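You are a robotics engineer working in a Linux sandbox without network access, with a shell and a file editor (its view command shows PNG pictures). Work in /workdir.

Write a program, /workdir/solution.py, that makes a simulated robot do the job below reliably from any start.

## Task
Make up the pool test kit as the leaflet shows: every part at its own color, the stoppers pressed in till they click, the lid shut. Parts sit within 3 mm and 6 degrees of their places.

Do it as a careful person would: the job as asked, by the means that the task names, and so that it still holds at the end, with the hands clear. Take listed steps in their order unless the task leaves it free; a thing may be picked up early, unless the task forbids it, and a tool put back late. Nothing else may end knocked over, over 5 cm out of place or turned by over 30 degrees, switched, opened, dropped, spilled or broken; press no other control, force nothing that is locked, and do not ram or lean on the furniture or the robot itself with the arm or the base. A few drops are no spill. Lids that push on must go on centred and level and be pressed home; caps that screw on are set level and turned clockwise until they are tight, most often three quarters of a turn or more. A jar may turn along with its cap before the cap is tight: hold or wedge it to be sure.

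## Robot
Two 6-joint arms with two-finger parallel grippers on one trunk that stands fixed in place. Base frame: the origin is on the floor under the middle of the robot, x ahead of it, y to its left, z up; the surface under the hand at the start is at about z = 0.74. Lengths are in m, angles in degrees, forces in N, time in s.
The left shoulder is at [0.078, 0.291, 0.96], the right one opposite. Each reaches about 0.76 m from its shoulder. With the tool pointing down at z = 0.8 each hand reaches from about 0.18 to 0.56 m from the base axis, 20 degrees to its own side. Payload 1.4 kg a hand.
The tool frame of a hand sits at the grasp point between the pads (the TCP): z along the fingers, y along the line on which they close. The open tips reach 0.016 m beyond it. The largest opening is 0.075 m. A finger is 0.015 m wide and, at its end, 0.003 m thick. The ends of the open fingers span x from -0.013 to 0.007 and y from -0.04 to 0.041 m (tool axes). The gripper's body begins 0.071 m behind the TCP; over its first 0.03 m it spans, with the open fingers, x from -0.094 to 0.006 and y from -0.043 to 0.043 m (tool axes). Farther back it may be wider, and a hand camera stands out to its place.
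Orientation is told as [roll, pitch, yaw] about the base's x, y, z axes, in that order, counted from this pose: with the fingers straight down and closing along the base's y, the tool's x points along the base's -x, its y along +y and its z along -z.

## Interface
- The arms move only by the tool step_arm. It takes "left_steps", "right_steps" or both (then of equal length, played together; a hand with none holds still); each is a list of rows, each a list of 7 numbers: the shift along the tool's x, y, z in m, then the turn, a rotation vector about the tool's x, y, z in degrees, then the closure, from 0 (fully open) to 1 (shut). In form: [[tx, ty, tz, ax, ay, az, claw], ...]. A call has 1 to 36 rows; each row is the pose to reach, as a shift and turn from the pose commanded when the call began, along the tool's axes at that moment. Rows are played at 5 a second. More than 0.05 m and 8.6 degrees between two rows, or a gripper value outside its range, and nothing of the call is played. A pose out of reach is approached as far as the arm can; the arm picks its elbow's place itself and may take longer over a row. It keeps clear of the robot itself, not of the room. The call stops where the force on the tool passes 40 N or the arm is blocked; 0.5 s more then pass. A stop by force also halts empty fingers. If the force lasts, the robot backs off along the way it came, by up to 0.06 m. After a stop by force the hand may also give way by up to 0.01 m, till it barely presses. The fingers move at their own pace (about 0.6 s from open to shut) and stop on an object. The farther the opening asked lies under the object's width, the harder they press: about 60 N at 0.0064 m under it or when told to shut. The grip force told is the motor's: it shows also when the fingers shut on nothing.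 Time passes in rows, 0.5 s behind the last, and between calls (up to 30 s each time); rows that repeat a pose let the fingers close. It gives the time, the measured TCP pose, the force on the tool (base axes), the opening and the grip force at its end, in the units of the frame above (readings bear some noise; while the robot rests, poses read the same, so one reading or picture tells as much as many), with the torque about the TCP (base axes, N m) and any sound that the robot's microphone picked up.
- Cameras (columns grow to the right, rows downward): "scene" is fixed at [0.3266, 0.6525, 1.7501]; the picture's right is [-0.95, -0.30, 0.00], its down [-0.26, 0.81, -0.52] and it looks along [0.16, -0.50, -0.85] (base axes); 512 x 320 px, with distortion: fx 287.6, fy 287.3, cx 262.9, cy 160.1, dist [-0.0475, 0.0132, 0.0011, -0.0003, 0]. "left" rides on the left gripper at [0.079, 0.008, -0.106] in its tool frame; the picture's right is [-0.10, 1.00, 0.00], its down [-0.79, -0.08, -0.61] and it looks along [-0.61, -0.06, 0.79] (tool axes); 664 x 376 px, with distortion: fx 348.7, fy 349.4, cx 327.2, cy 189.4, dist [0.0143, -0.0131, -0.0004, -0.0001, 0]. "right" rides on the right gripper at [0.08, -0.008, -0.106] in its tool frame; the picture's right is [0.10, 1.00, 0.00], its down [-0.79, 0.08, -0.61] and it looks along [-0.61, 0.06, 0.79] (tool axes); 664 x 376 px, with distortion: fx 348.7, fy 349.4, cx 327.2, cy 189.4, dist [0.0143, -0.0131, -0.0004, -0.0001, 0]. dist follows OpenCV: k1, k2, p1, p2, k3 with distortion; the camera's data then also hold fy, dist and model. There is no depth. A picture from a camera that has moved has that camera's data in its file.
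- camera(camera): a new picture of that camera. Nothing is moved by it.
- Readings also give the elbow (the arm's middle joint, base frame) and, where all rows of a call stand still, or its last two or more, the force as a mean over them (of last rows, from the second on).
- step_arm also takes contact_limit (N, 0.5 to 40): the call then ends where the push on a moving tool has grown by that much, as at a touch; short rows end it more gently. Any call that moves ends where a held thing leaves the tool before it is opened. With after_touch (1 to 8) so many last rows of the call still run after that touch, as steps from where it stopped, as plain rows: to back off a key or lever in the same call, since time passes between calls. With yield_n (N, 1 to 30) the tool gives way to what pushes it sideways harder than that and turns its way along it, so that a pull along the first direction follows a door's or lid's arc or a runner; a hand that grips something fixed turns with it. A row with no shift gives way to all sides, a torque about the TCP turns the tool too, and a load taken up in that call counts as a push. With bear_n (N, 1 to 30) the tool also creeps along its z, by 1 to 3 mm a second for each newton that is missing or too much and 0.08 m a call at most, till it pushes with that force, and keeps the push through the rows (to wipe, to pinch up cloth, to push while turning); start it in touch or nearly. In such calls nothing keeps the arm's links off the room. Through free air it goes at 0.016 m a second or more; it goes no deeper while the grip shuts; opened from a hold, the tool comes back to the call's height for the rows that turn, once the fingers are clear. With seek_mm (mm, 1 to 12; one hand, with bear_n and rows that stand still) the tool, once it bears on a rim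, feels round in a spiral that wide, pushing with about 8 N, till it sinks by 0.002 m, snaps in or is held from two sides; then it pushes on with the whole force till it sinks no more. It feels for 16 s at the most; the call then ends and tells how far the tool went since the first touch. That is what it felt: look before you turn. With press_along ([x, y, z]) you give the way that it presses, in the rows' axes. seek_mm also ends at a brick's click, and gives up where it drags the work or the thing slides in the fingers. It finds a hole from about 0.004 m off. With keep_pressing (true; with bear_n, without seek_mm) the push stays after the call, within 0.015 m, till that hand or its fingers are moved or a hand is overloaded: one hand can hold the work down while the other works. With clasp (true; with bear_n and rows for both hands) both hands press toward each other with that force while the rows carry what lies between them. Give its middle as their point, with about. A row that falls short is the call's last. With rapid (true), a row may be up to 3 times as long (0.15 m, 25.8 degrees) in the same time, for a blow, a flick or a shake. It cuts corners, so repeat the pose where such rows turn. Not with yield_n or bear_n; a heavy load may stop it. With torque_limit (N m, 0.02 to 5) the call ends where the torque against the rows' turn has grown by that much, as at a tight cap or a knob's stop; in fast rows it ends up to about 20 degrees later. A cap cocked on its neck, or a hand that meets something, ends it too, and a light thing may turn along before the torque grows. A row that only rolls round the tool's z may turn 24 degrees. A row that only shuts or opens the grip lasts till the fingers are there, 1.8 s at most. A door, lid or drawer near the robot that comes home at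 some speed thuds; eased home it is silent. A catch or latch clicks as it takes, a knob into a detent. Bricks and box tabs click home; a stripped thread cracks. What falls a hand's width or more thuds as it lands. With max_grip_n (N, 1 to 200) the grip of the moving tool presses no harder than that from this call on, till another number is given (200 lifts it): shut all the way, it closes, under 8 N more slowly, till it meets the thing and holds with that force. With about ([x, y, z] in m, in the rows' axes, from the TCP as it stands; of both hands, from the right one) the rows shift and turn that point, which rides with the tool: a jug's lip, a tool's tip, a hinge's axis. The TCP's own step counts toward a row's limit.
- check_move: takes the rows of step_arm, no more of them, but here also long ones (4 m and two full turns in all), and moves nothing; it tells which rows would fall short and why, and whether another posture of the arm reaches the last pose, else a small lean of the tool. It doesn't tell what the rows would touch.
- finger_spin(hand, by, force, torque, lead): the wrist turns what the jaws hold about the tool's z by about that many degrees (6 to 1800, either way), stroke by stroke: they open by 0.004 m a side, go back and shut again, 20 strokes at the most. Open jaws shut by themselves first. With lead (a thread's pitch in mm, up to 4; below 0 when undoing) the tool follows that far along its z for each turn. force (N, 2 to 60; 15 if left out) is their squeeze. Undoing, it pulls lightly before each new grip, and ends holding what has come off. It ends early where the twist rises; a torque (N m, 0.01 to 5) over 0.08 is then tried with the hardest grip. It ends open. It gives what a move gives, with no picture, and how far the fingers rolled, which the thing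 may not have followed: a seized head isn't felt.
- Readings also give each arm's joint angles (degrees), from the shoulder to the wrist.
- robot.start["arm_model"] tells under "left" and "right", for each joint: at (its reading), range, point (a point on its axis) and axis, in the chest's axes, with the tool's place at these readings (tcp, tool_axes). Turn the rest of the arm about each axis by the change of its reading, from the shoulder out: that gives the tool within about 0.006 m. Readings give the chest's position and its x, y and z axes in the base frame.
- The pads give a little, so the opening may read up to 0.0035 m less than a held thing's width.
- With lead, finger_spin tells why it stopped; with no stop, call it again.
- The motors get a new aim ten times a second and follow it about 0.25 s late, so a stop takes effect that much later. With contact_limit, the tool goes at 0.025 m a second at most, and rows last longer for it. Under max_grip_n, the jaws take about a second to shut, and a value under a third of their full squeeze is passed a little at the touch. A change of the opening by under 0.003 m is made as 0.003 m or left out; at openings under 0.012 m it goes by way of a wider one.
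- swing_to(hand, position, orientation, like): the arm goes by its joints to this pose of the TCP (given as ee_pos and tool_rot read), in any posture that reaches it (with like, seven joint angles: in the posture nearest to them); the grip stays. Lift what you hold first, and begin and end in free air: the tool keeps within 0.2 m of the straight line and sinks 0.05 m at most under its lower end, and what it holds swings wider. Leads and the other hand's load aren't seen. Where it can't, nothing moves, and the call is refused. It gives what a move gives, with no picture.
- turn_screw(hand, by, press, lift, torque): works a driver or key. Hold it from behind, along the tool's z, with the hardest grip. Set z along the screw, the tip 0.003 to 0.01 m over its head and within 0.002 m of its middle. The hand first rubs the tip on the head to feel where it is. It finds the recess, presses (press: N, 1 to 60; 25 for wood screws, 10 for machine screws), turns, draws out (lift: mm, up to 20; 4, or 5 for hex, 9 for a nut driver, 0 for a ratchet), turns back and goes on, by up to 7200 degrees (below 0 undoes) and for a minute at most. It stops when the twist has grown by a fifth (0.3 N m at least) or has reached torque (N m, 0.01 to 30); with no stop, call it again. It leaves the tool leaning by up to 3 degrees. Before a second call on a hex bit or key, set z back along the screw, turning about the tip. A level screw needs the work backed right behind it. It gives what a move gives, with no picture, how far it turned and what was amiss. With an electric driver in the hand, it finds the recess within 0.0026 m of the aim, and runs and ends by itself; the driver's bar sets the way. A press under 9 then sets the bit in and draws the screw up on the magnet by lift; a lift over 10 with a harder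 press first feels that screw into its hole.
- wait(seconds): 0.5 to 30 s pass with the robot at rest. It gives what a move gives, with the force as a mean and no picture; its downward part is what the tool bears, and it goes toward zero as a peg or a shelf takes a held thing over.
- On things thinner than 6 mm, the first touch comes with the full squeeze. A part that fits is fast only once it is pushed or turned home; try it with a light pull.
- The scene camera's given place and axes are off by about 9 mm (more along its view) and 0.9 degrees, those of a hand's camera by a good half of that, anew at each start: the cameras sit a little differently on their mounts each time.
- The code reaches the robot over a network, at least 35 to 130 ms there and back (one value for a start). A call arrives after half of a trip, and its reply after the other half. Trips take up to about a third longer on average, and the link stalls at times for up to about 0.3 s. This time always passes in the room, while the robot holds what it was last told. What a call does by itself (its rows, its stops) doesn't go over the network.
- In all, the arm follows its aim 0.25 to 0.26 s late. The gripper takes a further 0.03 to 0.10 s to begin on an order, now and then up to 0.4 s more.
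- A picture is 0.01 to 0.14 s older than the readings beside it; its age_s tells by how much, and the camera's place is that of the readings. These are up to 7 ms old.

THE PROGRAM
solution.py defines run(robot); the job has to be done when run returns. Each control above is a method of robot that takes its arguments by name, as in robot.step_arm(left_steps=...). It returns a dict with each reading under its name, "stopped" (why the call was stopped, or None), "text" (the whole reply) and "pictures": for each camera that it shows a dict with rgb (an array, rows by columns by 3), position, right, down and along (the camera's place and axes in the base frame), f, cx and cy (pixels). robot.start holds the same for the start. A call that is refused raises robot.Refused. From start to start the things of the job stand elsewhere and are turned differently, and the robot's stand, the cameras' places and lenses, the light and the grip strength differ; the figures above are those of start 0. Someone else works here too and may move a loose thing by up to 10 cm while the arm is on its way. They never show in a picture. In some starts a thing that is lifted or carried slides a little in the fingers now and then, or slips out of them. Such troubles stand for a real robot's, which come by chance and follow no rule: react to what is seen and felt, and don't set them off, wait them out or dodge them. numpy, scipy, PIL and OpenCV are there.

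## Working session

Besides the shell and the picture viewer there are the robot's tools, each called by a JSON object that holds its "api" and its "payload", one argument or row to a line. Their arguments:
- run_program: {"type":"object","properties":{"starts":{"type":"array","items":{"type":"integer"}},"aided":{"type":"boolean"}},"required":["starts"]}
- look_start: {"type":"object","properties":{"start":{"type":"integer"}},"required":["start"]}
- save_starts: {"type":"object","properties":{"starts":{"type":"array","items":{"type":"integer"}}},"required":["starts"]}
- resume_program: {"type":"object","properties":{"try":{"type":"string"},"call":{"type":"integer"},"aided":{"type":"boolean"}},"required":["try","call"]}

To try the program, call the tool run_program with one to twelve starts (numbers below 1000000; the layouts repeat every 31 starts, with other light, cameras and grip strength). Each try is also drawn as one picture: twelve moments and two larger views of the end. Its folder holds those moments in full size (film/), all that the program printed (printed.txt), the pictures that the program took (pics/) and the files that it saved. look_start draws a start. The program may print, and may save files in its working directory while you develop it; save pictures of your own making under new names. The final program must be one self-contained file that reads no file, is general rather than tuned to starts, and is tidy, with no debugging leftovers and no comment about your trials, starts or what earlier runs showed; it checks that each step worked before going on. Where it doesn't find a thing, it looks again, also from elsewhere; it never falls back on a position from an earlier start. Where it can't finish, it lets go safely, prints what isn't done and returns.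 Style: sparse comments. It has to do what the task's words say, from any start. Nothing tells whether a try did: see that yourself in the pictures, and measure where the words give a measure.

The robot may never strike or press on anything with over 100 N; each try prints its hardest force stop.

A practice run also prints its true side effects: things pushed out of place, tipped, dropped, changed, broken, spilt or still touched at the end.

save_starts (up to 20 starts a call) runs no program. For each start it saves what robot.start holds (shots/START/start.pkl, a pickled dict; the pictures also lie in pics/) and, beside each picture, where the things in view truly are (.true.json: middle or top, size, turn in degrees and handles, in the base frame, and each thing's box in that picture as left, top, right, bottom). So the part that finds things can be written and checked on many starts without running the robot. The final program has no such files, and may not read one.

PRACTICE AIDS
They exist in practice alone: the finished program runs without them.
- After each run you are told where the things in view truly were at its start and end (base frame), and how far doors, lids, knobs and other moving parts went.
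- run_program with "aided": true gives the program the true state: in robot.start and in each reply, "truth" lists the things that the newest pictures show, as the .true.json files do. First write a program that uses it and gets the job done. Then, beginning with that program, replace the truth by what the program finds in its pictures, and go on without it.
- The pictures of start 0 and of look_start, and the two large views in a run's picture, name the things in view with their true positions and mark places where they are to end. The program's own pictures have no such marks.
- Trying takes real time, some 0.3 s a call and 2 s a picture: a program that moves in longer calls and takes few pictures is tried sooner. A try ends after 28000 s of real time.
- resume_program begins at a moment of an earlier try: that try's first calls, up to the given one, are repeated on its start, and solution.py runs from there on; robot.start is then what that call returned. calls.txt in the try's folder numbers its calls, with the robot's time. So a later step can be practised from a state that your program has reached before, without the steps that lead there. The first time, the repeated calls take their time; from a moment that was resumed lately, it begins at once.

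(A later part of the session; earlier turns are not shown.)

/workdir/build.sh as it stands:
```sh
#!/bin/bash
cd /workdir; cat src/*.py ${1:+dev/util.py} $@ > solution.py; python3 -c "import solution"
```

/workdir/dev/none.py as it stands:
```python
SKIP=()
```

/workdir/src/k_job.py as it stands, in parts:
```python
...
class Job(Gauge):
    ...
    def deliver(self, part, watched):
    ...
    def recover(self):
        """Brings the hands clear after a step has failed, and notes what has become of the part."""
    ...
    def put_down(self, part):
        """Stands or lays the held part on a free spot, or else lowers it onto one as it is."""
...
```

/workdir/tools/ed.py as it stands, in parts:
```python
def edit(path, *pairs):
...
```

```bash
cd /workdir; cat src/k_job.py
```

```text
# ---------------------------------------------------------------- the job

# Where to dab a part down, in mm along and across the fingers' plane, until it finds its way in.
DABS = [(0, 0), (0, 0), (-1.7, 0), (1.7, 0), (0, 1.5), (0, -1.5), (-2.5, 1.7), (2.5, -1.7), (2.5, 1.7), (-2.5, -1.7), (-4, 0), (4, 0)]
MOST_FAILURES = 5


def centred(part, grip, held):
    """The part's pose in the tool once the fingers have shut on it."""
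    return step(six_of(unspun(part, held, inv(grip.tool)) @ grip.tool) * [1, 0, 1, 0, 1, 0]) @ inv(grip.tool)


def shifted(tool, shifts):
    return [shift(*offset) @ tool for offset in shifts]


def clicked(arm):
    return 'snap' in arm.sounds or 'click' in arm.sounds


class Job(Gauge):
    def __init__(self, robot):
        super().__init__(robot)
        self.grips = {part: grips_for(part, part.holds) for part in self.parts.values()}
        self.part, self.width, self.lid_holder, self.lid_way = None, None, None, []

    def find_case_again(self):
        arm = self.carrier or self.arms[0]
        self.back_off(arm)
        self.park(self.other(arm))
        joints, _ = self.views(arm, apply(self.case, PLATE * UP), 0.3, 0.45)
        for goal in [arm.joints, *joints[:6]]:
            self.move(arm, goal)
            fit = find_case(self.look(arm))
            if fit:
                self.set_case(fit.pose)
                return
        raise Stuck('the case was not found again')

    def back_off(self, arm):
        """Leaves by the way that the hand came."""
        way, arm.way_out = [tool for tool in arm.way_out if tool[2, 3] > arm.tool()[2, 3] + 0.004], []
        if way:
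            arm.glide(way)

    def still_held(self):
        return self.carrier.gap > 0.0015 and -0.0055 < self.carrier.gap - self.width < 0.004

    def check_held(self):
        if not self.still_held():
            raise Trouble('the part is not in the fingers')

    # ---- taking

    def fetch(self, part):
        if lean_of(part.pose) > 0.5:
            self.grips[part] = grips_for(part, part.holds, fallen=True)
        grips = self.grips[part]
        options = self.pick_reaches(part, grips)
        choice, _, _ = self.first_hop(part, grips, costs_of(options))
        arm, grip, reach = self.arms[choice // len(grips)], grips[choice % len(grips)], options[choice]
        debug(part.name, arm.name, 'tilt', np.degrees(np.arccos(-grip.tool[2, 2])), grip.width, 'lid', reach.lid_lowered, 'open', reach.opening)
        if reach.lid_lowered:
            self.park(arm)
            self.lower_lid(self.other(arm), LID_ANGLES[:LOWERED_STEPS])
        else:
            self.park(self.other(arm))
        arm.claw = 1 - reach.opening / WIDEST
        self.move(arm, arm.joints_for(shift(*reach.empty[-1]) @ reach.tool))
        tool = self.reach_for(arm, part, reach)
        self.held = centred(part, grip, inv(arm.tool()) @ tool @ inv(grip.tool))
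        self.gripped = self.held, spread_at(FRESH, self.held)
        arm.set_gap(0, max_grip_n=part.squeeze)
        debug(' gap', arm.gap * 1e3, arm.grip, arm.force)
        self.carrier, self.width = arm, grip.width
        if not self.still_held():
            self.carrier = None
            arm.shunned.append(tool)
            arm.set_gap(reach.opening)
            raise Trouble('the fingers missed it')
        self.rack.members.pop(part, None)
        body, part.sunk = part.spheres(), False
        arm.load, arm.weight = np.c_[apply(self.held, body[:, :3]), body[:, 3]], part.weight
        arm.way_out = shifted(tool, reach.laden)
        self.back_off(arm)

    def reach_for(self, arm, part, reach):
        """Brings the open fingers round the part by sight; gives the tool's pose for the grip."""
        screens = self.things(part, part.host) + wall_solids(self.case) + self.screens() + self.socket(part) * part.sunk
        sure, part.sought = part.sought or part.sunk, False
        seen, fit = self.sight(arm.look(), part, part.pose, screens)
        if fit.share + part.faint < 0.45 or fit.hits < 10:
            if not sure:
                part.lost = True
                raise Trouble('it was not where it had been')
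            seen = part.pose
        change = six_of(inv(part.pose) @ seen)
        if np.linalg.norm(change[:3]) > 0.012 or np.linalg.norm(change[3:]) > rad(12):
            self.note(part, seen)
            raise Trouble('it had moved')
        tool = seen @ inv(part.pose) @ reach.tool
        part.lost, arm.way_out = True, shifted(tool, reach.empty)
        arm.glide(arm.way_out[-2::-1])
        arm.settle(tool, 0.002)
        seen, fit = self.sight(arm.look(), part, seen, screens)
        if fit.share < 0.15 and fit.tried > 12 and not sure:
            raise Trouble('it was not between the fingers')
        if fit.share > 0.55 and fit.hits > 12:
            tool = seen @ inv(part.pose) @ reach.tool
            arm.settle(tool, 0.0025)
        if lean_of(seen) > 1 and part.half[1] < 0.008:
            arm.glide([shift(z=-0.004) @ tool], touching=True)
        return tool

    # ---- placing

    def let_go(self, part, reach):
        arm = self.carrier
        arm.ease()
        part.pose, part.lost = arm.tool() @ self.held, False
        self.carrier, arm.load, arm.weight = None, np.zeros((0, 4)), 0.0
        arm.way_out = shifted(arm.tool(), reach.empty)
        arm.set_gap(reach.opening)
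        self.back_off(arm)

    def approach(self, arm, reach):
        self.park(self.other(arm))
        way = shifted(reach.tool, reach.laden)
        self.move(arm, arm.joints_for(way[-1]))
        arm.way_out = way

    def deliver(self, part, watched):
        arm = self.carrier
        picture = arm.look()
        self.check_held()
        watched |= self.measure_held(picture, part)
        if self.lid_holder:
            tool = arm.tool()
            self.move(arm, tucked(arm, rad(25) * arm.side, 0.34, max(tool[2, 3], 0.92), lean_of(tool * -1)))
            self.raise_lid()
        grips = [Grip(inv(self.held), self.width), *self.grips[part]]
        entry = np.full(len(self.arms) * len(grips), np.inf)
        entry[self.arms.index(arm) * len(grips)] = 0
        _, reach, at_seat = self.first_hop(part, grips, entry)
        self.approach(arm, reach)
        if at_seat:
            self.insert(arm, part, reach, watched)
        else:
            self.set_down(arm, part, reach)

    def set_down(self, arm, part, reach):
        goal = reach.tool @ self.held
        arm.glide(arm.way_out[-2:0:-1] + [shift(z=0.012) @ reach.tool])
        self.measure_held(arm.look(), part)
        self.check_held()
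        arm.glide([shift(z=z) @ goal @ inv(self.held) for z in (0.004, -0.007)], 0.005, touching=True)
        debug(' set', arm.miss(goal @ inv(self.held)) * 1e3)
        self.let_go(part, reach)
        part.pose = shift(*(part.pose - goal)[:2, 3]) @ goal

    def aim_at(self, arm, part, goal):
        """The tool's pose, by sight, that brings the held part to `goal`, a pose in its seat."""
        picture = arm.look()
        self.check_held()
        self.measure_held(picture, part)
        if not self.sight_case(picture, part.solids(picture.tool @ self.held) + self.things(part)):
            self.find_case_again()
            raise Trouble('the case was not where it had been')
        if self.watcher:
            self.measure_from_side(part)
            self.measure_held(picture, part)
        tool = self.sight_seat(picture, part, picture.tool @ self.held) @ goal @ inv(self.held)
        debug(' rel', six_of(inv(tool @ self.held) @ picture.tool @ self.held) * 1e3)
        return tool

    def dab(self, arm, tool, rim):
        """Sets the part down lightly at and round its mouth; gives the tool's pose with which it went in, or None."""
        across = unit(tool[:3, 1] * [1, 1, 0])
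        lag = np.zeros(3)
        for a, b in DABS:
            offset = (a * np.cross(UP, across) + b * across) * MM
            aim = shift(*offset + lag) @ tool
            arm.play(arm.joints_for(np.array([shift(z=rim + z * MM) @ aim for z in (5, 5, 2, -2, -6, -10, -10)])), True)
            landed = -arm.miss(tool, self.held[:3, 3])
            debug(' dab', (a, b), (landed - rim * UP) * 1e3, arm.force)
            self.check_held()
            if landed[2] < rim - min(0.005, 0.55 * rim):
                return aim
            lag += 0.25 * (offset - landed) * [1, 1, 0]
        return None

    def press_till_click(self, arm, tool):
        """Pushes ever harder, but not on a stopper that rides on its rim."""
        for depth in np.arange(0.02, 0.12, 0.008):
            if clicked(arm) or arm.force[2] > 28 or arm.force[2] > 11 and arm.miss(tool)[2] < -0.003:
                break
            arm.send(in_steps([arm.aim, forward(arm.side, arm.joints_for(shift(z=-depth) @ tool))[0]], 0.008))
            debug(' press', depth, arm.miss(tool) * 1e3, arm.force, arm.sounds)

    def insert(self, arm, part, reach, watched):
        goal, rim = inv(self.seat_of(part)) @ reach.tool @ self.held, part.depth - reach.drop
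        arm.glide([tool for tool in arm.way_out[-2::-1] if tool[2, 3] > reach.tool[2, 3] + rim + 0.02]
                  + [shift(z=rim + 0.02) @ reach.tool])
        arm.sounds = ''
        for attempt in range(2):
            if (watched or attempt) and not self.watcher:
                self.post_watcher(arm, part, shifted(reach.tool, [(0, 0, 0), reach.laden[-1], reach.empty[-1]]))
            arm.glide([shift(z=rim + 0.006) @ self.aim_at(arm, part, goal)], 0.007)
            tool = self.dab(arm, self.aim_at(arm, part, goal), rim)
            if tool is not None:
                arm.glide([shift(z=-0.007 * (not reach.drop)) @ tool], 0.006, touching=True)
                debug(' down', arm.miss(tool) * 1e3, arm.force)
                if part.clicks:
                    self.watcher = None
                    self.park(self.other(arm))
                    self.press_till_click(arm, tool)
                if clicked(arm) or arm.miss(tool)[2] > (-0.002 if part.clicks else -0.007):
                    break
            arm.ease()
            arm.glide([shift(z=reach.tool[2, 3] + rim + 0.02 - arm.tool()[2, 3]) @ arm.tool()])
        else:
            arm.shunned.append(reach.tool)
            raise Trouble('it did not go in')
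        self.check_held()
        self.let_go(part, reach)
        part.pose, part.sunk = self.seat_of(part), True
        self.check_seated(arm, part)

    def check_seated(self, arm, part):
        for pressed in (False, True):
            offset = np.eye(4) if part.clicks and clicked(arm) else self.seating(arm, part)
            if offset is None:
                part.lost = True
                raise Trouble('it is not seen in its place')
            if lean_of(offset) > part.most_lean or offset[2, 3] > 0.8 * part.depth + 0.002:
                part.pose = self.seat_of(part) @ offset
                raise Trouble('it sits askew')
            if pressed or (clicked(arm) if part.clicks else offset[2, 3] < 0.004):
                break
            arm = self.press_home(part, offset[2, 3])
        if part.clicks and not clicked(arm):
            part.pose = self.seat_of(part) @ offset
            raise Trouble('it did not click')
        part.placed = True

    def press_home(self, part, height):
        """Presses with the shut fingertips on the top of a part that stands this much too high."""
        grips = grips_for(part, [(yaw, (0, 0, part.height + 0.0095), 0.0, 0) for yaw in ((0,) if part.round else (0, 90, 180, 270))])
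        options = [(grip.cost + reach.cost, arm, reach) for arm in self.arms for grip, reach in zip(grips, reaches(
            arm, part, part.pose, grips, self.surroundings(arm, part), self.socket(part), part.depth, False))]
        cost, arm, reach = min(options, key=lambda option: option[0])
        if not np.isfinite(cost):
            raise Trouble('it cannot be pressed home')
        self.watcher = None
        self.park(self.other(arm))
        arm.claw = 1.0
        self.move(arm, arm.joints_for(shift(*reach.empty[-1]) @ reach.tool))
        self.sight_case(arm.look(), self.things())
        tool = arm.case_seen[0] @ inv(self.case) @ reach.tool
        over = shift(z=height + 0.008) @ tool
        arm.way_out, arm.sounds = shifted(over, reach.empty), ''
        arm.glide([arm.way_out[-2], over])
        arm.settle(over, 0.0015)
        arm.glide([shift(z=-0.015) @ tool], 0.006, touching=True)
        if part.clicks:
            self.press_till_click(arm, shift(z=0.002) @ tool)
        arm.ease()
        self.back_off(arm)
        return arm

    def recover(self):
        """Brings the hands clear after a step has failed, and notes what has become of the part."""
        arm, part = self.carrier, self.part
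        if arm:
            arm.read(arm.robot.wait(seconds=1))
            if not self.still_held():
                part.pose = standing(*apply(arm.tool() @ self.held, part.height / 2 * UP)[:2])
                self.carrier, arm.load, arm.weight = None, np.zeros((0, 4)), 0.0
        for arm in self.arms:
            self.back_off(arm)
        if self.lid_holder and not self.carrier:
            self.park(self.other(self.lid_holder))
            self.raise_lid()

    def install(self, part):
        for arm in self.arms:
            arm.shunned = []
        self.part, failures = part, 0
        for _ in range(24):
            self.watcher = None
            try:
                if self.carrier:
                    self.deliver(part, part.snug or failures > 1)
                elif part.lost:
                    self.find_again(part)
                else:
                    self.fetch(part)
            except Trouble as trouble:
                print(f'{part.name}: {trouble}.')
                failures += 1
                with contextlib.suppress(Trouble):
                    self.recover()
            if self.lid == 0:
                raise Stuck('the lid fell shut')
            if part.placed or failures > MOST_FAILURES:
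                break
        if not part.placed:
            raise Stuck(f'the {part.name} could not be put in its place')

    def keep_upright(self, part):
        """Sets a part in anew if later work has made it lean."""
        offset = self.inspect(part)
        if offset is not None and lean_of(offset) > part.most_lean:
            print(f'{part.name}: it has come to lean.')
            part.pose, part.placed = self.seat_of(part) @ offset, False
            self.install(part)

    def put_down(self, part):
        """Stands or lays the held part on a free spot, or else lowers it onto one as it is."""
        arm, grips = self.carrier, [Grip(inv(self.held), self.width)]
        spots = [spot for room in (part.height / 2 + 0.035, 0.05, 0.03) for spot in self.free_spots(part, room, 5)]
        for lying, spot in itertools.product((False, True)[not part.stands:], spots):
            for stance in part.stances(30)[lying]:
                reach, = self.table_reaches(arm, part, spot @ stance, grips, self.surroundings(arm, part))
                if np.isfinite(reach.cost):
                    with contextlib.suppress(Trouble):
                        self.approach(arm, reach)
                        return self.set_down(arm, part, reach)
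        body = arm.spheres()
        for spot in spots:
            tool = pose(arm.tool()[:3, :3], spot[:3, 3] + 0.2 * UP)
            low = shift(z=TABLE + 0.002 - (apply(tool, body[:, :3])[:, 2] - body[:, 3]).min()) @ tool
            if np.isfinite(strain(arm.joints_for(np.array([tool, low])))).all():
                self.move(arm, arm.joints_for(tool))
                arm.glide([low], 0.01)
                return self.let_go(part, Reach(opening=self.width + 0.02, empty=[0.08 * UP]))

    def withdraw(self):
        """Lets go of whatever the hands still hold and takes them clear."""
        steps = [lambda: self.carrier and self.put_down(self.part), lambda: self.lid_holder and self.raise_lid()]
        for action in steps + [functools.partial(call, arm) for call in (self.back_off, self.park) for arm in self.arms]:
            with contextlib.suppress(Trouble):
                action()

    # ---- the lid

    def lower_lid(self, arm, angles):
        """Pinches the tab and leads the lid through these angles, as far as the arm can."""
        path, _ = self.way_for_lid(arm, angles)
        arm.claw = 0.0
        way = [path[0] @ shift(z=-back) for back in (0, 0.03, 0.07)]
        self.move(arm, arm.joints_for(way[-1]))
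        arm.way_out = way
        arm.glide(way[-2::-1])
        arm.settle(path[0], 0.002)
        arm.set_gap(0, max_grip_n=15)
        debug(' tab', arm.gap, len(path))
        if abs(arm.gap - TAB_WIDTH) > 0.006:
            arm.set_gap(WIDEST)
            self.back_off(arm)
            self.find_case_again()
            raise Trouble('the fingers missed the tab')
        self.lid_holder, self.lid_way, self.lid, arm.way_out = arm, path, angles[len(path) - 1], []
        arm.glide(path[1:-1] + in_steps(path[-2:], 0.003), 0.012, touching=True)
        debug(' led', arm.gap, arm.miss(path[-1]) * 1e3, arm.force, extras(arm.reply))

    def release_lid(self, angle, way_out):
        arm, self.lid_holder, self.lid = self.lid_holder, None, angle
        arm.ease()
        arm.set_gap(0.066)
        debug(' released', arm.sounds)
        with contextlib.suppress(Trouble):
            arm.glide([shift(*way_out) @ arm.tool()], 0.01)
        self.park(arm)

    def raise_lid(self):
        arm = self.lid_holder
        nearest = np.argmin([np.linalg.norm(arm.miss(tool)) for tool in self.lid_way])
        arm.glide(self.lid_way[nearest::-1], 0.012, touching=True)
        debug(' raised', arm.gap, arm.miss(self.lid_way[0]) * 1e3, arm.force, extras(arm.reply))
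        slipped = abs(arm.gap - TAB_WIDTH) > 0.006
        self.release_lid(LID_OPEN, -0.03 * arm.tool()[:3, 2])
        if slipped and not self.tab_shows(LID_OPEN):
            self.lid = 0.0

    def shut_lid(self):
        for _ in range(4):
            ways = [(*self.way_for_lid(arm, LID_ANGLES), arm) for arm in self.arms]
            _, _, arm = min(ways, key=lambda way: way[1] - len(way[0]))
            try:
                self.park(self.other(arm))
                arm.sounds = ''
                self.lower_lid(arm, LID_ANGLES)
                self.release_lid(0.0, 0.06 * UP)
            except Trouble as trouble:
                print(f'lid: {trouble}.')
                self.recover()
            if self.lid == 0 and (self.tab_shows(0.0) or not self.tab_shows(LID_OPEN) and self.tab_shows(0.0)):
                return
            self.lid = LID_OPEN
        raise Stuck('the lid is not seen shut')
```

```bash
cd /workdir; cat src/i_job.py src/l_run.py
```

```text
# ---------------------------------------------------------------- finding the parts

SEARCH_ORDER = ('yellow', 'orange', 'red', 'purple', 'blue', 'green', 'pink', 'black', 'brown', 'rack', 'block',
                'tube', 'white', 'teal stopper', 'yellow stopper', 'red stopper')
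SURE, LIKELY = 0.68, 0.5


class Scene(Bench):
    """Where the parts are."""

    def __init__(self, robot):
        super().__init__(robot)
        self.parts = make_parts()
        self.rack = Rack(self.parts)

    def things(self, *without):
        return [piece for part in (*self.parts.values(), self.rack)
                if part.pose is not None and not part.lost and part not in without for piece in part.solids(part.pose)]

    def base_of(self, part):
        return part.host.pose if part.host else self.case

    def seat_of(self, part):
        return self.base_of(part) @ part.seat

    def set_case(self, frame):
        self.case = standing(*frame[:2, 3], yaw_of(frame))
        for part in self.parts.values():
            if part.placed:
                part.pose = self.seat_of(part)

    def note(self, thing, frame):
        thing.pose, thing.lost = frame, False
        if thing is self.rack:
            for part, place in self.rack.members.items():
                self.note(part, frame @ place)
        if frame[1, 3] > self.case[1, 3] - 0.12:
            self.free_depth = max(self.free_depth, apply(inv(self.case), frame[:3, 3])[0] + 0.055)

    def searcher(self, pictures, middle=None, radius=1.0):
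        low, high = np.array([0.12, -0.66]), np.array([0.88, 0.66])
        if middle is not None:
            low, high = np.maximum(low, middle[:2] - radius), np.minimum(high, middle[:2] + radius)
        return Search(pictures, low, high, self.screens() + [case_box(self.case)])

    def opaque(self, *without):
        return self.screens() + [case_box(self.case)] + self.things(self.parts['block'], self.parts['tube'], *without)

    def candidates(self, search, thing, lying=False):
        own = [thing, *self.rack.members] if thing is self.rack else [thing]
        taken, search.screens = self.things(*own) + [case_box(self.case)], self.opaque(*own)
        found = search.find(thing, taken)
        if lying and thing is not self.rack:
            found += [(share - 0.05, frame) for share, frame in search.find(thing, taken, True)]
        doubtful = [self.leaflet_space()]
        found = [(share + thing.faint - 0.1 * (clearance(frame[None, :3, 3], 0.01, doubtful) < 0), frame) for share, frame in found]
        return sorted(found, key=lambda result: -result[0])

    def look_around(self, middle, radius, most):
        grid = np.linspace(-radius, radius, 7)
        points = np.array([(middle[0] + x, middle[1] + y, TABLE + 0.035) for x in grid for y in grid])
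        return self.survey(points[clearance(points[:, None], 0.0, [case_box(self.case)]) > 0], sharp=0.28, most=most)

    def pin_down(self, thing, found, earlier=None):
        """Takes the best candidate if it is beyond doubt, or else the one that a closer look bears out.

        With the earlier pictures of a thing that has been lost, it may also be lying.
        """
        debug(' candidates', thing.name, [f'{s:.2f} {f[0,3]:.3f},{f[1,3]:.3f} {lean_of(f):.0f}' for s, f in found[:3]])
        if found and found[0][0] > SURE and all(
                share < found[0][0] - 0.12 or np.all(np.linalg.norm((frame - found[0][1])[:3, 2:], axis=0) < (0.5, 0.03))
                for share, frame in found[1:]):
            self.note(thing, found[0][1])
            return
        closer = []
        for share, frame in found[:3]:
            if share > max(0.25, found[0][0] - 0.25) and not any(share > SURE for share, _ in closer):
                middle = apply(frame, thing.height / 2 * UP)
                pictures = self.look_around(middle, 0.02, 3)
                if pictures:
                    closer += self.candidates(self.searcher(pictures + (earlier or []), middle, 0.11), thing, bool(earlier))[:1]
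        debug(' closer', [f'{s:.2f} {f[0,3]:.3f},{f[1,3]:.3f} {lean_of(f):.0f}' for s, f in closer])
        share, frame = max(closer + found[:1], key=lambda result: result[0], default=(0, None))
        if share > LIKELY:
            self.note(thing, frame)

    def find_parts(self):
        self.survey(SURVEYED, self.pictures)
        search = self.searcher(self.pictures[:])
        things = [self.parts.get(name, self.rack) for name in SEARCH_ORDER]
        for thing in things:
            self.pin_down(thing, self.candidates(search, thing))
        for thing in things:
            if thing.lost:
                self.find_again(thing)

    def find_again(self, part):
        """Looks near where the part was last, then ever farther."""
        thing = self.rack if part in self.rack.members else part
        thing.lost, thing.sunk, pictures = True, False, []
        for radius in (1.0, 1.0) if thing.pose is None else (0.12, 0.25, 1.0):
            if radius < 1:
                middle = apply(thing.pose, thing.height / 2 * UP)
                pictures += self.look_around(middle, radius, 6)
                search = self.searcher(pictures, middle, radius + 0.1)
            else:
                pictures += self.survey(SURVEYED)
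                search = self.searcher(pictures)
            self.pin_down(thing, self.candidates(search, thing, True), pictures)
            if not thing.lost:
                part.sought = True
                return
        raise Stuck(f'the {thing.name} was not found')

    def free_spots(self, part, room, count):
        """Well spread places among the parts' first places that are clear and handy."""
        cells = np.array([(x, y, TABLE + 0.015) for x in np.arange(0.2, 0.6, 0.02) for y in np.arange(-0.5, 0.5, 0.02)])
        inside = [cv2.pointPolygonTest(self.work_area, (float(x), float(y)), True) > room - 0.035 for x, y, _ in cells]
        reach = np.min([np.linalg.norm((cells - shoulder(arm.side))[:, :2], axis=1) for arm in self.arms], 0)
        shadow = solid(self.case, (-CASE_HALF[0], -CASE_HALF[1], 0), (0.5, CASE_HALF[1], RIM))
        clear = clearance(cells[:, None], room - 0.02, self.things(part) + [shadow]) > 0.02
        cells = cells[inside & clear & (reach > 0.2) & (reach < 0.46)]
        spots = list(cells[np.argsort(np.linalg.norm(cells - self.case[:3, 3], axis=1))[:1]])
        while 0 < len(spots) < min(count, len(cells)):
            spots.append(cells[np.argmax(np.min([np.linalg.norm(cells - spot, axis=1) for spot in spots], 0))])
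        return [shift(x, y, TABLE) for x, y, _ in spots]

    def mark_work_area(self):
        corners = apply(self.case, np.array([(x, y, 0) for x in (-0.1, 0.1) for y in (-0.16, 0.16)]))
        places = [part.pose[:3, 3] for part in self.parts.values()]
        self.work_area = cv2.convexHull(np.float32(np.r_[corners, places][:, :2]))


# ---------------------------------------------------------------- planning

EASY, RELAY_COST, LID_COST = 6.0, 4.0, 5.0
LID_ANGLES = rad(np.arange(110, -1, -5))
LOWERED_STEPS = 18


class Planner(Scene):
    def surroundings(self, arm, part, lid=LID_OPEN, other_joints=None):
        other = self.other(arm)
        return (self.things(part, part.host, self.rack) + [CROSSBAR, self.leaflet_space()]
                + lid_solids(self.case, lid) + arm_solids(other, home(other) if other_joints is None else other_joints))

    def socket(self, part):
        return case_solids(self.case) + (part.host.solids(part.host.pose) if part.host else [])

    def table_reaches(self, arm, part, frame, grips, solids, skew=(0, 0, 0)):
        rack = self.rack.solids(self.rack.pose)
        if part.sunk:
            return reaches(arm, part, frame, grips, solids + rack, self.socket(part), part.depth)
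        solids = solids + self.socket(part)
        if part in self.rack.members:
            return reaches(arm, part, frame, grips, solids, rack, self.rack.height)
        return reaches(arm, part, frame, grips, solids + rack, skew=skew)

    def pick_reaches(self, part, grips):
        """Each arm's Reach for each grip; where the open lid is in the way, the other arm holds it lowered."""
        def with_solids(arm, solids):
            found = self.table_reaches(arm, part, part.pose, grips, solids)
            for skew in part.skews if costs_of(found).min() > 2 and lean_of(part.pose) < 0.3 and not part.sunk else ():
                found = better_of(found, self.table_reaches(arm, part, part.pose, grips, solids, skew),
                                  2 + abs(skew[0]) / 4 + abs(skew[2]) / 12)
            return found

        found = [with_solids(arm, self.surroundings(arm, part)) for arm in self.arms]
        if min((costs_of(mine) + costs_of(grips)).min() for mine in found) > LID_COST:
            for k, arm in enumerate(self.arms):
                other = self.other(arm)
                path, _ = self.way_for_lid(other, LID_ANGLES[:LOWERED_STEPS])
                if len(path) > LOWERED_STEPS / 2:
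                    solids = self.surroundings(arm, part, LID_ANGLES[len(path) - 1], other.joints_for(path[-1]))
                    found[k] = better_of(found[k], with_solids(arm, solids), LID_COST, lid_lowered=True)
        return found[0] + found[1]

    def seat_reaches(self, arm, part, grips, wanted):
        solids = self.surroundings(arm, part) + self.rack.solids(self.rack.pose)
        found = np.array([Reach() for _ in grips])
        for drop, cost in part.drops:
            chosen = np.flatnonzero(wanted & (costs_of(found) > cost))
            if len(chosen):
                raised = reaches(arm, part, shift(z=drop) @ self.seat_of(part), [grips[k] for k in chosen], solids,
                                 self.socket(part), part.depth - drop, False)
                found[chosen] = better_of(found[chosen], raised, cost, drop=drop)
        return found

    def way_for_lid(self, arm, angles):
        other = self.other(arm)
        solids = self.things() + wall_solids(self.case) + arm_solids(other, home(other)) + [CROSSBAR, table_solid()]
        return lid_path(arm, self.case, angles, solids)

    def first_hop(self, part, grips, entry):
        """Chooses among all arms and grips, which cost `entry` to get, and where to bring the part with it.

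        Where no grip suits the seat, the part is first stood on the table and gripped anew.
        Gives the choice's index, the Reach for letting go, and whether that is at the seat.
        """
        def at_seat(wanted):
            return [reach for arm, mine in zip(self.arms, wanted.reshape(2, -1))
                    for reach in self.seat_reaches(arm, part, grips, mine)]

        own, least = np.tile(costs_of(grips), 2), entry.min()
        stations = [at_seat(entry + own < least + EASY)]
        onward = costs_of(stations[0])[None]
        for lying in (False, True):
            if (entry + own + onward).min() > least + (30 if lying else EASY):
                if not lying:
                    stations = [at_seat(np.isfinite(own))]
                for spot in self.free_spots(part, max(part.half[0] + 0.035, lying * (part.height / 2 + 0.02)), 4 if lying else 7):
                    for stance in part.stances(30)[lying] if lying or part.stands else ():
                        stations.append([reach for arm in self.arms for reach in self.table_reaches(
                            arm, part, spot @ stance, grips, self.surroundings(arm, part))])
                costs = onward = np.array([costs_of(station) for station in stations])
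                rest = np.r_[0, np.full(len(costs) - 1, np.inf)]
                for _ in range(4):
                    onward = costs + rest[:, None]
                    rest[1:] = RELAY_COST + (costs[1:] + own + onward.min(0)).min(1)
        totals = entry + own + onward
        station, choice = np.unravel_index(totals.argmin(), totals.shape)
        debug(' plan', totals.min(), 'entry', entry[choice], 'own', own[choice], 'station', station, len(stations))
        if not np.isfinite(totals.min()):
            part.lost = True
            raise Trouble('no grip brings it to its place')
        return choice, stations[station][choice], station == 0


def run(robot):
    robot = Spy(robot)
    job = Job(robot)
    try:
        job.first_look()
        job.calibrate()
        job.find_parts()
        job.mark_work_area()
        for part in job.parts.values():
            SPY.mark(job)
            if part.name not in SKIP:
                job.install(part)
        SPY.mark(job)
        job.keep_upright(job.parts['stirrer'])
        job.shut_lid()
        print('The kit is made up and its lid is shut.')
    except (Stuck, Trouble) as problem:
        left = [part.name for part in job.parts.values() if not part.placed]
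        print(f'Stopped: {problem}. Not done: {", ".join(left + ["the lid"])}.')
    finally:
        job.withdraw()
        finish(robot, job)
```

```bash
cd /workdir; cat src/h_plan.py src/j_sight.py
```

```text
# ---------------------------------------------------------------- choosing grips

PAD = np.array([-0.002, 0.0, 0.006])
TILTS, ODD_TILTS = np.arange(-50, 71, 5), np.r_[-180:-50:10, 80:180:10]
CARRY = THINGS_TOP + 0.005


class Grip:
    """A way to hold a part: the tool's pose in the part's frame."""

    def __init__(self, tool, width, cost=0.0):
        self.tool, self.width, self.cost = tool, width, cost


def grips_for(part, holds, fallen=False):
    """All grips at these holds. A fallen part is also taken from any side, and with the very tips."""
    grips = []
    for (yaw, point, width, cost), tilt in itertools.product(holds, np.r_[TILTS, ODD_TILTS] if fallen else TILTS):
        tool = pose(tool_axes(rad(yaw), rad(tilt)), point) @ shift(*-PAD)
        spheres, cost = hand_spheres(width + 0.012), cost + min(max(0, 15 - tilt) / 15 + max(0, tilt - 30) / 20, 4.5)
        if clearance(apply(tool, spheres[:, :3]), spheres[:, 3], part.solids(np.eye(4))) < 0.002 * (width > 0) - 0.001:
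            continue
        if -55 < tilt < 75 or part.round or abs(yaw) == 90:
            grips.append(Grip(tool, width, cost))
        down = np.sign(tilt) * np.array([np.cos(rad(yaw)), np.sin(rad(yaw)), 0])
        beyond = (apply(tool, spheres[:, :3]) @ down + spheres[:, 3]).max() - part.half[1] + 0.0015
        if fallen and 40 <= abs(tilt) <= 140 and (part.round or abs(yaw) == 90) and 0 < beyond < 0.015:
            grips.append(Grip(shift(*-beyond * down) @ tool, width, cost + 1))
    return grips


def laden_ways(tools, bottom, depth):
    """Ways to leave with the part, as costs and world shifts: straight up, or also back or ahead."""
    rise = max(TABLE + CARRY - bottom, depth + 0.025, 0.04)
    free = max(depth + 0.01, 0.35 * rise)
    ways = [(0.0, [(0, 0), (0, 0.25 * rise), (0, 0.6 * rise), (0, rise)]),
            (0.5, [(0, 0), (0, free), (0.015, 0.6 * free + 0.4 * rise), (0.04, rise)])]
    if not depth:
        ways += [(1.5, [(0, 0), (0.03, 0.007), (0.07, 0.012), (0.1, rise)])]
    back = np.cross(UP, tools[:, :3, 1])
    ways += [(cost + 0.3, [(-b, u) for b, u in way]) for cost, way in ways[1:]]
    return [(cost, np.stack([b * back + u * UP for b, u in way], 1)) for cost, way in ways]


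def empty_ways(tools):
    """Ways for the open hand to leave, ending where its camera sees the part well."""
    out, back = -tools[:, :3, 2], np.cross(UP, tools[:, :3, 1])
    spheres = hand_spheres(0.04)
    lowest = (apply(tools, spheres[:, :3])[..., 2] - spheres[:, 3]).min(1) + 0.085 * out[:, 2]
    rise = np.maximum(TABLE + CARRY - lowest, 0)[:, None]
    end = 0.085 * out + rise * (UP + 0.5 * back)
    return [(0.0, np.stack([0 * out, 0.025 * out, 0.055 * out, end], 1)),
            (0.5, np.stack([0 * out, 0 * out + 0.025 * UP, end * (0.3 + 0.6 * UP), end], 1))]


class Reach:
    """An arm's way to a grip: the tool's pose, the fingers' opening, and the shifts that lead away from it."""

    def __init__(self, cost=np.inf, tool=None, opening=0.0, empty=None, laden=None):
        self.cost, self.tool, self.opening, self.empty, self.laden = cost, tool, opening, empty, laden
        self.drop, self.lid_lowered = 0.0, False


def cheapest(arm, tools, ways, gaps, solids, wanted):
    """For each tool pose the cost, the shifts and the opening of its best way out."""
    costs, chosen, openings = np.full(len(tools), np.inf), np.zeros((len(tools), 4, 3)), np.zeros(len(tools))
    for extra, shifts in ways:
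        joints = arm.joints_for(pose(position=shifts) @ tools[:, None])
        effort = extra + 0.2 * strain(joints).max(1)
        for gap, penalty in gaps:
            keep = np.flatnonzero(effort + penalty < costs)
            if len(keep):
                room = room_for(arm, joints[keep], gap, solids).min(1)
                cost = effort[keep] + penalty + np.where(room > 0.0005, 4 * np.maximum(0, 1 - room / wanted) ** 2, np.inf)
                better = keep[cost < costs[keep]]
                costs[keep] = np.minimum(cost, costs[keep])
                chosen[better], openings[better] = shifts[better], gap
    return costs, chosen, openings


def reaches(arm, part, frame, grips, solids, socket=(), depth=0.0, taking=True, skew=(0, 0, 0)):
    """The best Reach for each grip on the part at `frame`, where it is sunk `depth` deep in the `socket` solids.

    With a skew, a turn in the part's axes, the hand comes at an angle and the shutting fingers turn the part.
    """
    spins = np.array([standing(0, 0, a, 0) for a in (np.arange(0, 2 * np.pi, rad(10)) if part.round else [0])])
    owner = np.repeat(np.arange(len(grips)), len(spins))
    in_part = np.array([grip.tool for grip in grips])[owner]
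    tools = frame @ np.tile(spins, (len(grips), 1, 1)) @ in_part
    tools[:, :3, :3] = turn(frame[:3, :3] @ rad(skew)) @ tools[:, :3, :3]
    widths = np.array([grip.width for grip in grips])[owner]
    joints = arm.joints_for(tools)
    costs = 0.6 * strain(joints) + 0.3 * abs(joints[:, 5])
    for failed in arm.shunned:
        apart = tools - failed
        costs += 1.5 * (np.linalg.norm(apart[:, :3, 3], axis=1) < 0.05) * (np.linalg.norm(apart[:, :3, :3], axis=(1, 2)) < 0.6)
    usable = np.flatnonzero(np.isfinite(costs) & (abs(tools[:, 2, 1]) < 0.3) & (tools[:, 2, 2] < -0.2))
    best, body = [Reach() for _ in grips], part.spheres()
    around = [*solids, *socket, table_solid()]
    wanted, askew = 0.012 if taking else 0.006, any(skew)
    for width in set(widths[usable]):
        mine = usable[widths[usable] == width]
        mine = mine[room_for(arm, joints[mine], width + 0.006, around) > 0.0005]
        if not len(mine):
            continue
        gaps = [(width + 0.024, 0), (width + 0.012, 1)] if taking else [(width + 0.01, 0), (width + 0.006, 0.5)]
        if askew:
            gaps = [(0.074, 0), (width + 0.026, 0.3), (width + 0.016, 0.6)]
        coming, empty, openings = cheapest(arm, tools[mine], empty_ways(tools[mine]), gaps,
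                                           around + part.solids(frame) * askew, wanted)
        centres = apply(tools[mine] @ inv(in_part[mine]), body[:, :3])[:, None]
        ways = [(np.where(clearance(centres + shifts[:, int(not askew):, None], body[:, 3], solids).min(1) > 0.001,
                          cost, np.inf), shifts)
                for cost, shifts in laden_ways(tools[mine], (centres[..., 2] - body[:, 3]).min(), depth)]
        going, laden, _ = cheapest(arm, tools[mine], ways, [(width, 0)], around, wanted)
        for k, cost, *rest in zip(mine, costs[mine] + coming + going, openings, empty, laden):
            if cost < best[owner[k]].cost:
                best[owner[k]] = Reach(cost, tools[k], *rest)
    return best


def costs_of(options):
    return np.array([option.cost for option in options])


def better_of(first, second, extra, **marks):
    """Grip by grip the cheaper Reach, where those of `second` cost `extra` more and carry the marks."""
    for reach in second:
        vars(reach).update(marks, cost=reach.cost + extra)
    return [min(pair, key=lambda reach: reach.cost) for pair in zip(first, second)]


def tab_tool(case, angle, tilt):
    """The tool's pose for pinching the lid's tab across its width, so that the tab can swivel in the fingers."""
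    return pose(tool_axes(yaw_of(case), tilt), apply(lid_frame(case, angle), TAB_PINCH)) @ shift(z=-0.009)


def lid_path(arm, case, angles, solids):
    """Tool poses that lead the lid through as many of these angles as the arm can, and their cost."""
    tilts, totals, tools = rad(np.arange(10, 71, 5)), [], []
    for angle in angles:
        tools.append(tab_tool(case, angle, tilts))
        away = [shift(z=z) @ tools[-1] if totals else tools[-1] @ shift(z=-z) for z in (0, 0.03, 0.07)]
        joints = arm.joints_for(np.array(away[:2] if angle > rad(25) and totals else away))
        room = room_for(arm, np.nan_to_num(joints), 0.066, solids + lid_solids(case, angle)[:-1])
        cost = np.where(room > 0.001, strain(joints) + np.maximum(0, 1 - room / 0.012), np.inf).max(0)
        cost = cost + abs(tilts - rad(45))
        if totals:
            before = np.pad(totals[-1], 1, constant_values=np.inf)
            cost = cost + np.min([before[:-2] + 0.3, before[1:-1], before[2:] + 0.3], 0)
        if not np.isfinite(cost.min()):
            break
        totals.append(cost)
    path, near = [], np.ones(len(tilts), bool)
    for total, choices in reversed(list(zip(totals, tools))):
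        k = np.where(near, total, np.inf).argmin()
        path.insert(0, choices[k])
        near = abs(np.arange(len(tilts)) - k) <= 1
    return path, totals[-1].min() / len(totals) if totals else np.inf


# ---------------------------------------------------------------- measuring at close range

# How well a part's pose in the tool is known: across the pads, along them, and along them once it may have slid.
PINNED, FRESH, LOOSE = sigmas((0, 0.7, 0), (0.6, 0, 0.8)), sigmas((1.5, 0, 1.5), (0, 1, 0)), sigmas((3, 0, 3), (0, 5, 0))
PICTURE_ERROR = covariance(sigmas(0.3, 0.15))


def unspun(part, frame, like):
    """A round part's turn about its axis means nothing, so it is kept as it was."""
    return frame @ standing(0, 0, -yaw_of(inv(like) @ frame) * part.round, 0)


class Gauge(Planner):
    """Measures parts on the table, in the fingers and in their seats.

    A hand's own camera hardly sees how a part swings between its fingers, so the other hand may watch from the side.
    """

    def __init__(self, robot):
        super().__init__(robot)
        self.carrier = self.watcher = self.held = self.gripped = None

    def sight(self, picture, part, prior, solids):
        """Fits a part that rests near `prior`."""
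        lean = 2.3 if part in self.rack.members or part.sunk else 0.3
        middle = shift(*apply(prior, part.height / 2 * UP * (lean_of(prior) > 0.5)))
        fit, _ = fit_along(picture, part, prior, spread_at(sigmas((6, 6, 1.5), (lean, lean, 6)), inv(middle) @ prior), solids)
        draw('see', picture, [fit])
        debug(' seen', fit.share, fit.hits, six_of(inv(prior) @ fit.pose) * 1e3)
        return unspun(part, fit.pose, prior), fit

    def fit_slid(self, picture, part, tool, solids, hidden):
        """The best fit among the ways in which the part may have slid in the fingers of `tool`."""
        starts = [shift(*-slid * tool[2, :3]) @ pose(turn([0, swing, 0])) @ self.held
                  for slid in (0, 0.007, 0.014) for swing in rad([0, 12, -12, 25, -25])]
        fits = [fit_part(picture, part, tool @ held, spread_at(PINNED + LOOSE, held), solids, WIDE_AND_NARROW[:1], hidden)
                for held in starts]
        return max(fits, key=lambda fit: fit.hits * fit.share)

    def measure_held(self, picture, part):
        """Corrects the part's pose in the fingers; tells whether it may have slid."""
        held, doubt = self.gripped
        hidden, solids = np.zeros_like(picture.hand), self.socket(part)
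        fit, slip = fit_along(picture, part, picture.tool @ held, doubt + spread_at(PINNED, held) + PICTURE_ERROR, solids, hidden)
        self.gripped = held @ slip, doubt
        debug(' held', fit.share, fit.hits, fit.swell, six_of(inv(picture.tool @ held) @ fit.pose) * 1e3, true_of(part))
        self.held = unspun(part, inv(picture.tool) @ fit.pose, held) if fit.share > 0.25 else held
        draw('held', picture, [fit])
        if self.watcher or part.snug or fit.share > 0.55:
            return False
        other = self.fit_slid(picture, part, picture.tool, solids, hidden)
        return fit.hits < 10 or other.share > 1.3 * fit.share + 0.08

    def sight_case(self, picture, solids):
        """Notes where the rings put the case for this arm as it stands; tells whether they were found."""
        arm = picture.arm
        prior, doubt = arm.case_seen = arm.case_seen or (self.case, covariance(sigmas(4, 0.6)))
        rings = fit_case(picture, prior, doubt + play_covariance(picture, prior), solids, WIDE_AND_NARROW)
        debug(' case', arm.name, rings.share, rings.hits, six_of(inv(self.case) @ rings.pose) * 1e3)
        draw('case', picture, [rings])
        if rings.hits > 15 and rings.share > 0.55:
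            arm.case_seen = rings.pose, rings.covariance
            change = six_of(inv(self.case) @ rings.pose)
            if rings.hits > 60 and (np.linalg.norm(change[:2]) > 0.005 or abs(change[5]) > rad(1.2)):
                self.set_case(rings.pose)
        return rings.share > 0.4 or rings.tried < 40

    def sight_seat(self, picture, part, frame):
        """The part's seat as this picture shows it, while the part is at `frame`."""
        base = picture.arm.case_seen[0]
        if part.host:
            base = base @ part.host.seat
            host = fit_part(picture, part.host, base, sigmas((0.7, 0.7, 0.3), (0.25, 0.25, 0.4)),
                            part.solids(frame) + self.things(part, part.host) + case_solids(self.case))
            debug(' host', host.share, host.hits, six_of(inv(base) @ host.pose) * 1e3)
            draw('host', picture, [host])
            if host.share > 0.4:
                base = unspun(part.host, host.pose, base)
        return base @ part.seat

    def post_watcher(self, arm, part, tools):
        """Brings the other camera to where it sees across the fingers, which will take these poses."""
        other = self.other(arm)
        points = apply(self.seat_of(part), np.outer(part.depth + np.array([0.006, part.height / 2, part.height]), UP))
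        swept = [piece for joints in arm.joints_for(np.array(tools)) for piece in arm_solids(arm, joints)]
        joints, cameras = self.views(other, points[1], 0.15, 0.36, 3000, swept)
        rays = cameras[:, :3, 3] - points[1]
        shown = unhidden(cameras[:, None, :3, 3], points, self.opaque(part)).mean(1)
        merit = abs(unit(rays) @ tools[0][:3, 1]) * shown ** 2 * np.minimum(0.22 / np.linalg.norm(rays, axis=1), 1)
        apart = link_points(other, joints)[:, :, None] - np.array([frame[:3, 3] for frame, _, _ in swept])
        merit *= np.clip(np.linalg.norm(apart, axis=-1).min((1, 2)) / 0.19, 0, 1) ** 2
        for k in np.argsort(0.04 * travel(other.joints, joints) - merit)[:3]:
            try:
                other.claw = 1.0
                self.move(other, joints[k])
            except Trouble:
                continue
            debug(' watcher', merit[k], shown[k], rays[k])
            self.watcher = other
            return

    def watch(self, part, frame):
        """The watcher's picture, without what the other hand hides."""
        picture, arm = self.watcher.look(), self.other(self.watcher)
        picture.paint(picture.hand, hand_pieces(arm.gap), arm.tool(), 4)
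        self.sight_case(picture, part.solids(frame) + self.things(part))
        return picture

    def measure_from_side(self, part):
        arm = self.carrier
        picture = self.watch(part, arm.tool() @ self.held)
        (own_case, own_doubt), (case, doubt) = arm.case_seen, self.watcher.case_seen
        tool = case @ inv(own_case) @ arm.tool()
        self.held = self.gripped[0]
        prior, solids = tool @ self.held, self.opaque(part)
        loose, own_doubt = spread_at(LOOSE, self.held), spread_at(own_doubt, inv(case) @ prior)
        doubt = loose + spread_at(PINNED, self.held) + own_doubt + spread_at(doubt, inv(case) @ prior) + PICTURE_ERROR
        fit, _ = fit_along(picture, part, prior, doubt, solids)
        if fit.share < 0.55:
            fit = max(fit, self.fit_slid(picture, part, tool, solids, None), key=lambda fit: fit.hits * fit.share)
        seen = six_of(inv(prior) @ unspun(part, fit.pose, prior))
        debug(' side', fit.share, fit.hits, fit.swell, seen * 1e3)
        draw('side', picture, [fit])
        if fit.share > 0.45 and fit.hits > 8:
            gain = inv(doubt + inv(fit.information))
            frame = arm.tool() @ self.held
            arm.case_seen = frame @ step(-own_doubt @ gain @ seen) @ inv(frame) @ own_case, arm.case_seen[1]
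            self.gripped = self.held @ step(loose @ gain @ seen), loose - loose @ gain @ loose

    def tab_shows(self, angle):
        """Looks from either side whether the lid stands at this angle."""
        place = lid_frame(self.case, angle) @ Tab.place
        for arm in self.arms:
            joints, cameras = self.views(arm, place[:3, 3], 0.2, 0.4, 2000)
            rays = unit(cameras[:, :3, 3] - place[:3, 3]) @ self.case[:3, :3]
            wanted = unit(np.array([-np.sin(angle), arm.side, 1]))
            for picture in self.tour(arm, list(joints[np.argsort(-rays @ wanted)[:1]])):
                fit = fit_part(picture, Tab('tab'), place, sigmas(4, 1))
                debug(' tab', angle, fit.share, fit.hits, six_of(inv(place) @ fit.pose) * 1e3, true_of(self.parts['stirrer']))
                draw('lid', picture, [fit])
                if fit.share > 0.5 and fit.hits > 15 and np.linalg.norm((fit.pose - place)[:3, 3]) < 0.012:
                    return True
        return False

    def seating(self, arm, part):
        """The part's pose in its seat's frame as the hands see it now, or None if it is not seen there."""
        pictures = [self.watch(part, part.pose)] if self.watcher else []
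        pictures.append(arm.look())
        self.sight_case(pictures[-1], self.things())
        return self.fit_in_seat(part, pictures, [self.sight_seat(picture, part, part.pose) for picture in pictures])

    def inspect(self, part):
        """The same, from views chosen for it."""
        points = apply(self.seat_of(part), np.outer(np.linspace(0.55, 1, 4) * part.height, UP))
        pictures, seats = self.survey(points, sharp=0.19, most=3, screens=self.opaque(part)), []
        for picture in pictures:
            picture.arm.case_seen = None
            self.sight_case(picture, self.things())
            seats.append(self.sight_seat(picture, part, part.pose))
        return self.fit_in_seat(part, pictures, seats)

    def fit_in_seat(self, part, pictures, seats):
        solids = self.opaque(part) + self.socket(part)

        def fit_from(offset):
            doubt, fits = covariance(sigmas((1.2, 1.2, 4), (3, 3, 3) if part.snug else 1)), []
            for picture, seat in zip(pictures, seats):
                fits.append(fit_part(picture, part, seat @ offset, doubt, solids))
                if fits[-1].share > 0.3:
                    offset, doubt = inv(seat) @ fits[-1].pose, fits[-1].covariance + 2 * PICTURE_ERROR
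            return (sum(fit.hits for fit in fits) + 3) / (sum(fit.tried for fit in fits) + 5), offset, fits

        share, offset, fits = fit_from(np.eye(4))
        if share < 0.55:
            lean, rise = (0.4, 0.004) if part.clicks else (0.1, 0.0)
            starts = [shift(z=z) for z in (0.007, 0.014, part.depth)] + [
                step([0, 0, rise, lean * np.cos(a), lean * np.sin(a), 0]) for a in rad(np.arange(0, 360, 60)) if part.snug]
            best = max(map(fit_from, starts), key=lambda result: result[0])
            if best[0] > share + 0.15:
                share, offset, fits = best
        for picture, fit in zip(pictures, fits):
            draw('done' + picture.arm.name, picture, [fit])
        debug(' done', share, [(fit.hits, fit.tried) for fit in fits], six_of(offset) * 1e3, true_of(part))
        return unspun(part, offset, np.eye(4)) if share > 0.3 else None
```

```bash
cd /workdir; cat tools/ed.py | head -20; cat dev/x16.py; cat > tools/e.py <<'EOF'
from ed import edit
edit('src/k_job.py',
("""        self.part, failures = part, 0
""","""        self.part, failures, with_this_grip = part, 0, 0
"""),
("""                if self.carrier:
                    self.deliver(part, part.snug or failures > 1)
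""","""                if with_this_grip == 2:
                    with_this_grip = 0
                    self.put_down(part)
                    part.lost = True
                elif self.carrier:
                    self.deliver(part, part.snug or failures > 1)
"""),
("""                with contextlib.suppress(Trouble):
                    self.recover()
            if self.lid == 0:
""","""                with contextlib.suppress(Trouble):
                    self.recover()
                with_this_grip += 1
            with_this_grip *= bool(self.carrier)
            if self.lid == 0:
"""))
EOF
cd tools; python3 e.py; cd ..; ./build.sh dev/none.py
```

```text
def edit(path, *pairs):
    path='/workdir/'+path
    s=open(path).read()
    for a,b in pairs:
        if isinstance(a,tuple):
            i=s.index(a[0]); j=s.index(a[1],i) if a[1] else len(s); s=s[:i]+b+s[j:]
        else:
            assert s.count(a)==1,(path,a,s.count(a)); s=s.replace(a,b)
    open(path,'w').write(s)
RUN,MARK=open('/workdir/dev/which.txt').read().split()[:2]
NAMES=[n.replace('_',' ') for n in open('/workdir/dev/which.txt').read().split()[2:]]
def topple(j,part,rng):
    j.part=part
    for _ in range(4):
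        try:
            if part.lost: j.find_again(part)
            j.fetch(part);j.check_held();break
        except Trouble as t: print(t);j.recover();part.lost=True
    arm=j.carrier;spots=j.free_spots(part,.07,6)+[standing(*part.pose[:2,3])]*(3*part.stands)
    for _ in range(2000):
        spot=spots[rng.integers(len(spots))];a=rng.uniform(0,6.28)
        lean=rad(50 if 'stopper' in part.name else 30)
        f=spot@shift(z=.004+part.half[0]*np.sin(lean))@pose(turn([lean*np.cos(a),lean*np.sin(a),0]))@standing(0,0,rng.uniform(0,6.28),0)
        tool=f@inv(j.held);q=arm.joints_for(np.array([tool,shift(z=.11)@tool]))
        body=np.array([spot[:3,3]+[d*np.sin(a),-d*np.cos(a),.012] for d in np.linspace(0,part.height+.01,6)])
        if clearance(body[None],.012,j.things(part)+[case_box(j.case)])[0]>.02 and abs(body[:,1]).max()<.45 and body[:,0].min()>.22 and abs(tool[2,1])<.2 and strain(q).max()<1 and room_for(arm,q,.06,j.things(part)+[table_solid(),case_box(j.case)]).min()>.003: break
    else: raise Stuck('no topple')
    j.move(arm,q[1]);arm.glide([tool]);arm.set_gap(.06)
    j.carrier,arm.load,arm.weight=None,np.zeros((0,4)),0.
    arm.glide([shift(z=.1)@tool]);part.pose,part.lost=spot,True
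    arm.look();debug('TOPPLED',part.name,true_of(part))
def run(robot):
    spy,j=resumed(robot,RUN,int(MARK));rng=np.random.default_rng(int(time.time()))
    try:
        for name in NAMES:
            part=j.parts[name.lstrip('+')]
            try:
                if name[0]!='+': topple(j,part,rng)
                j.install(part);debug('INSTALLED',name,true_of(part))
            except (Stuck,Trouble) as e: print('FAILED',name,e);j.withdraw()
    finally: j.withdraw();finish(spy,j)
```

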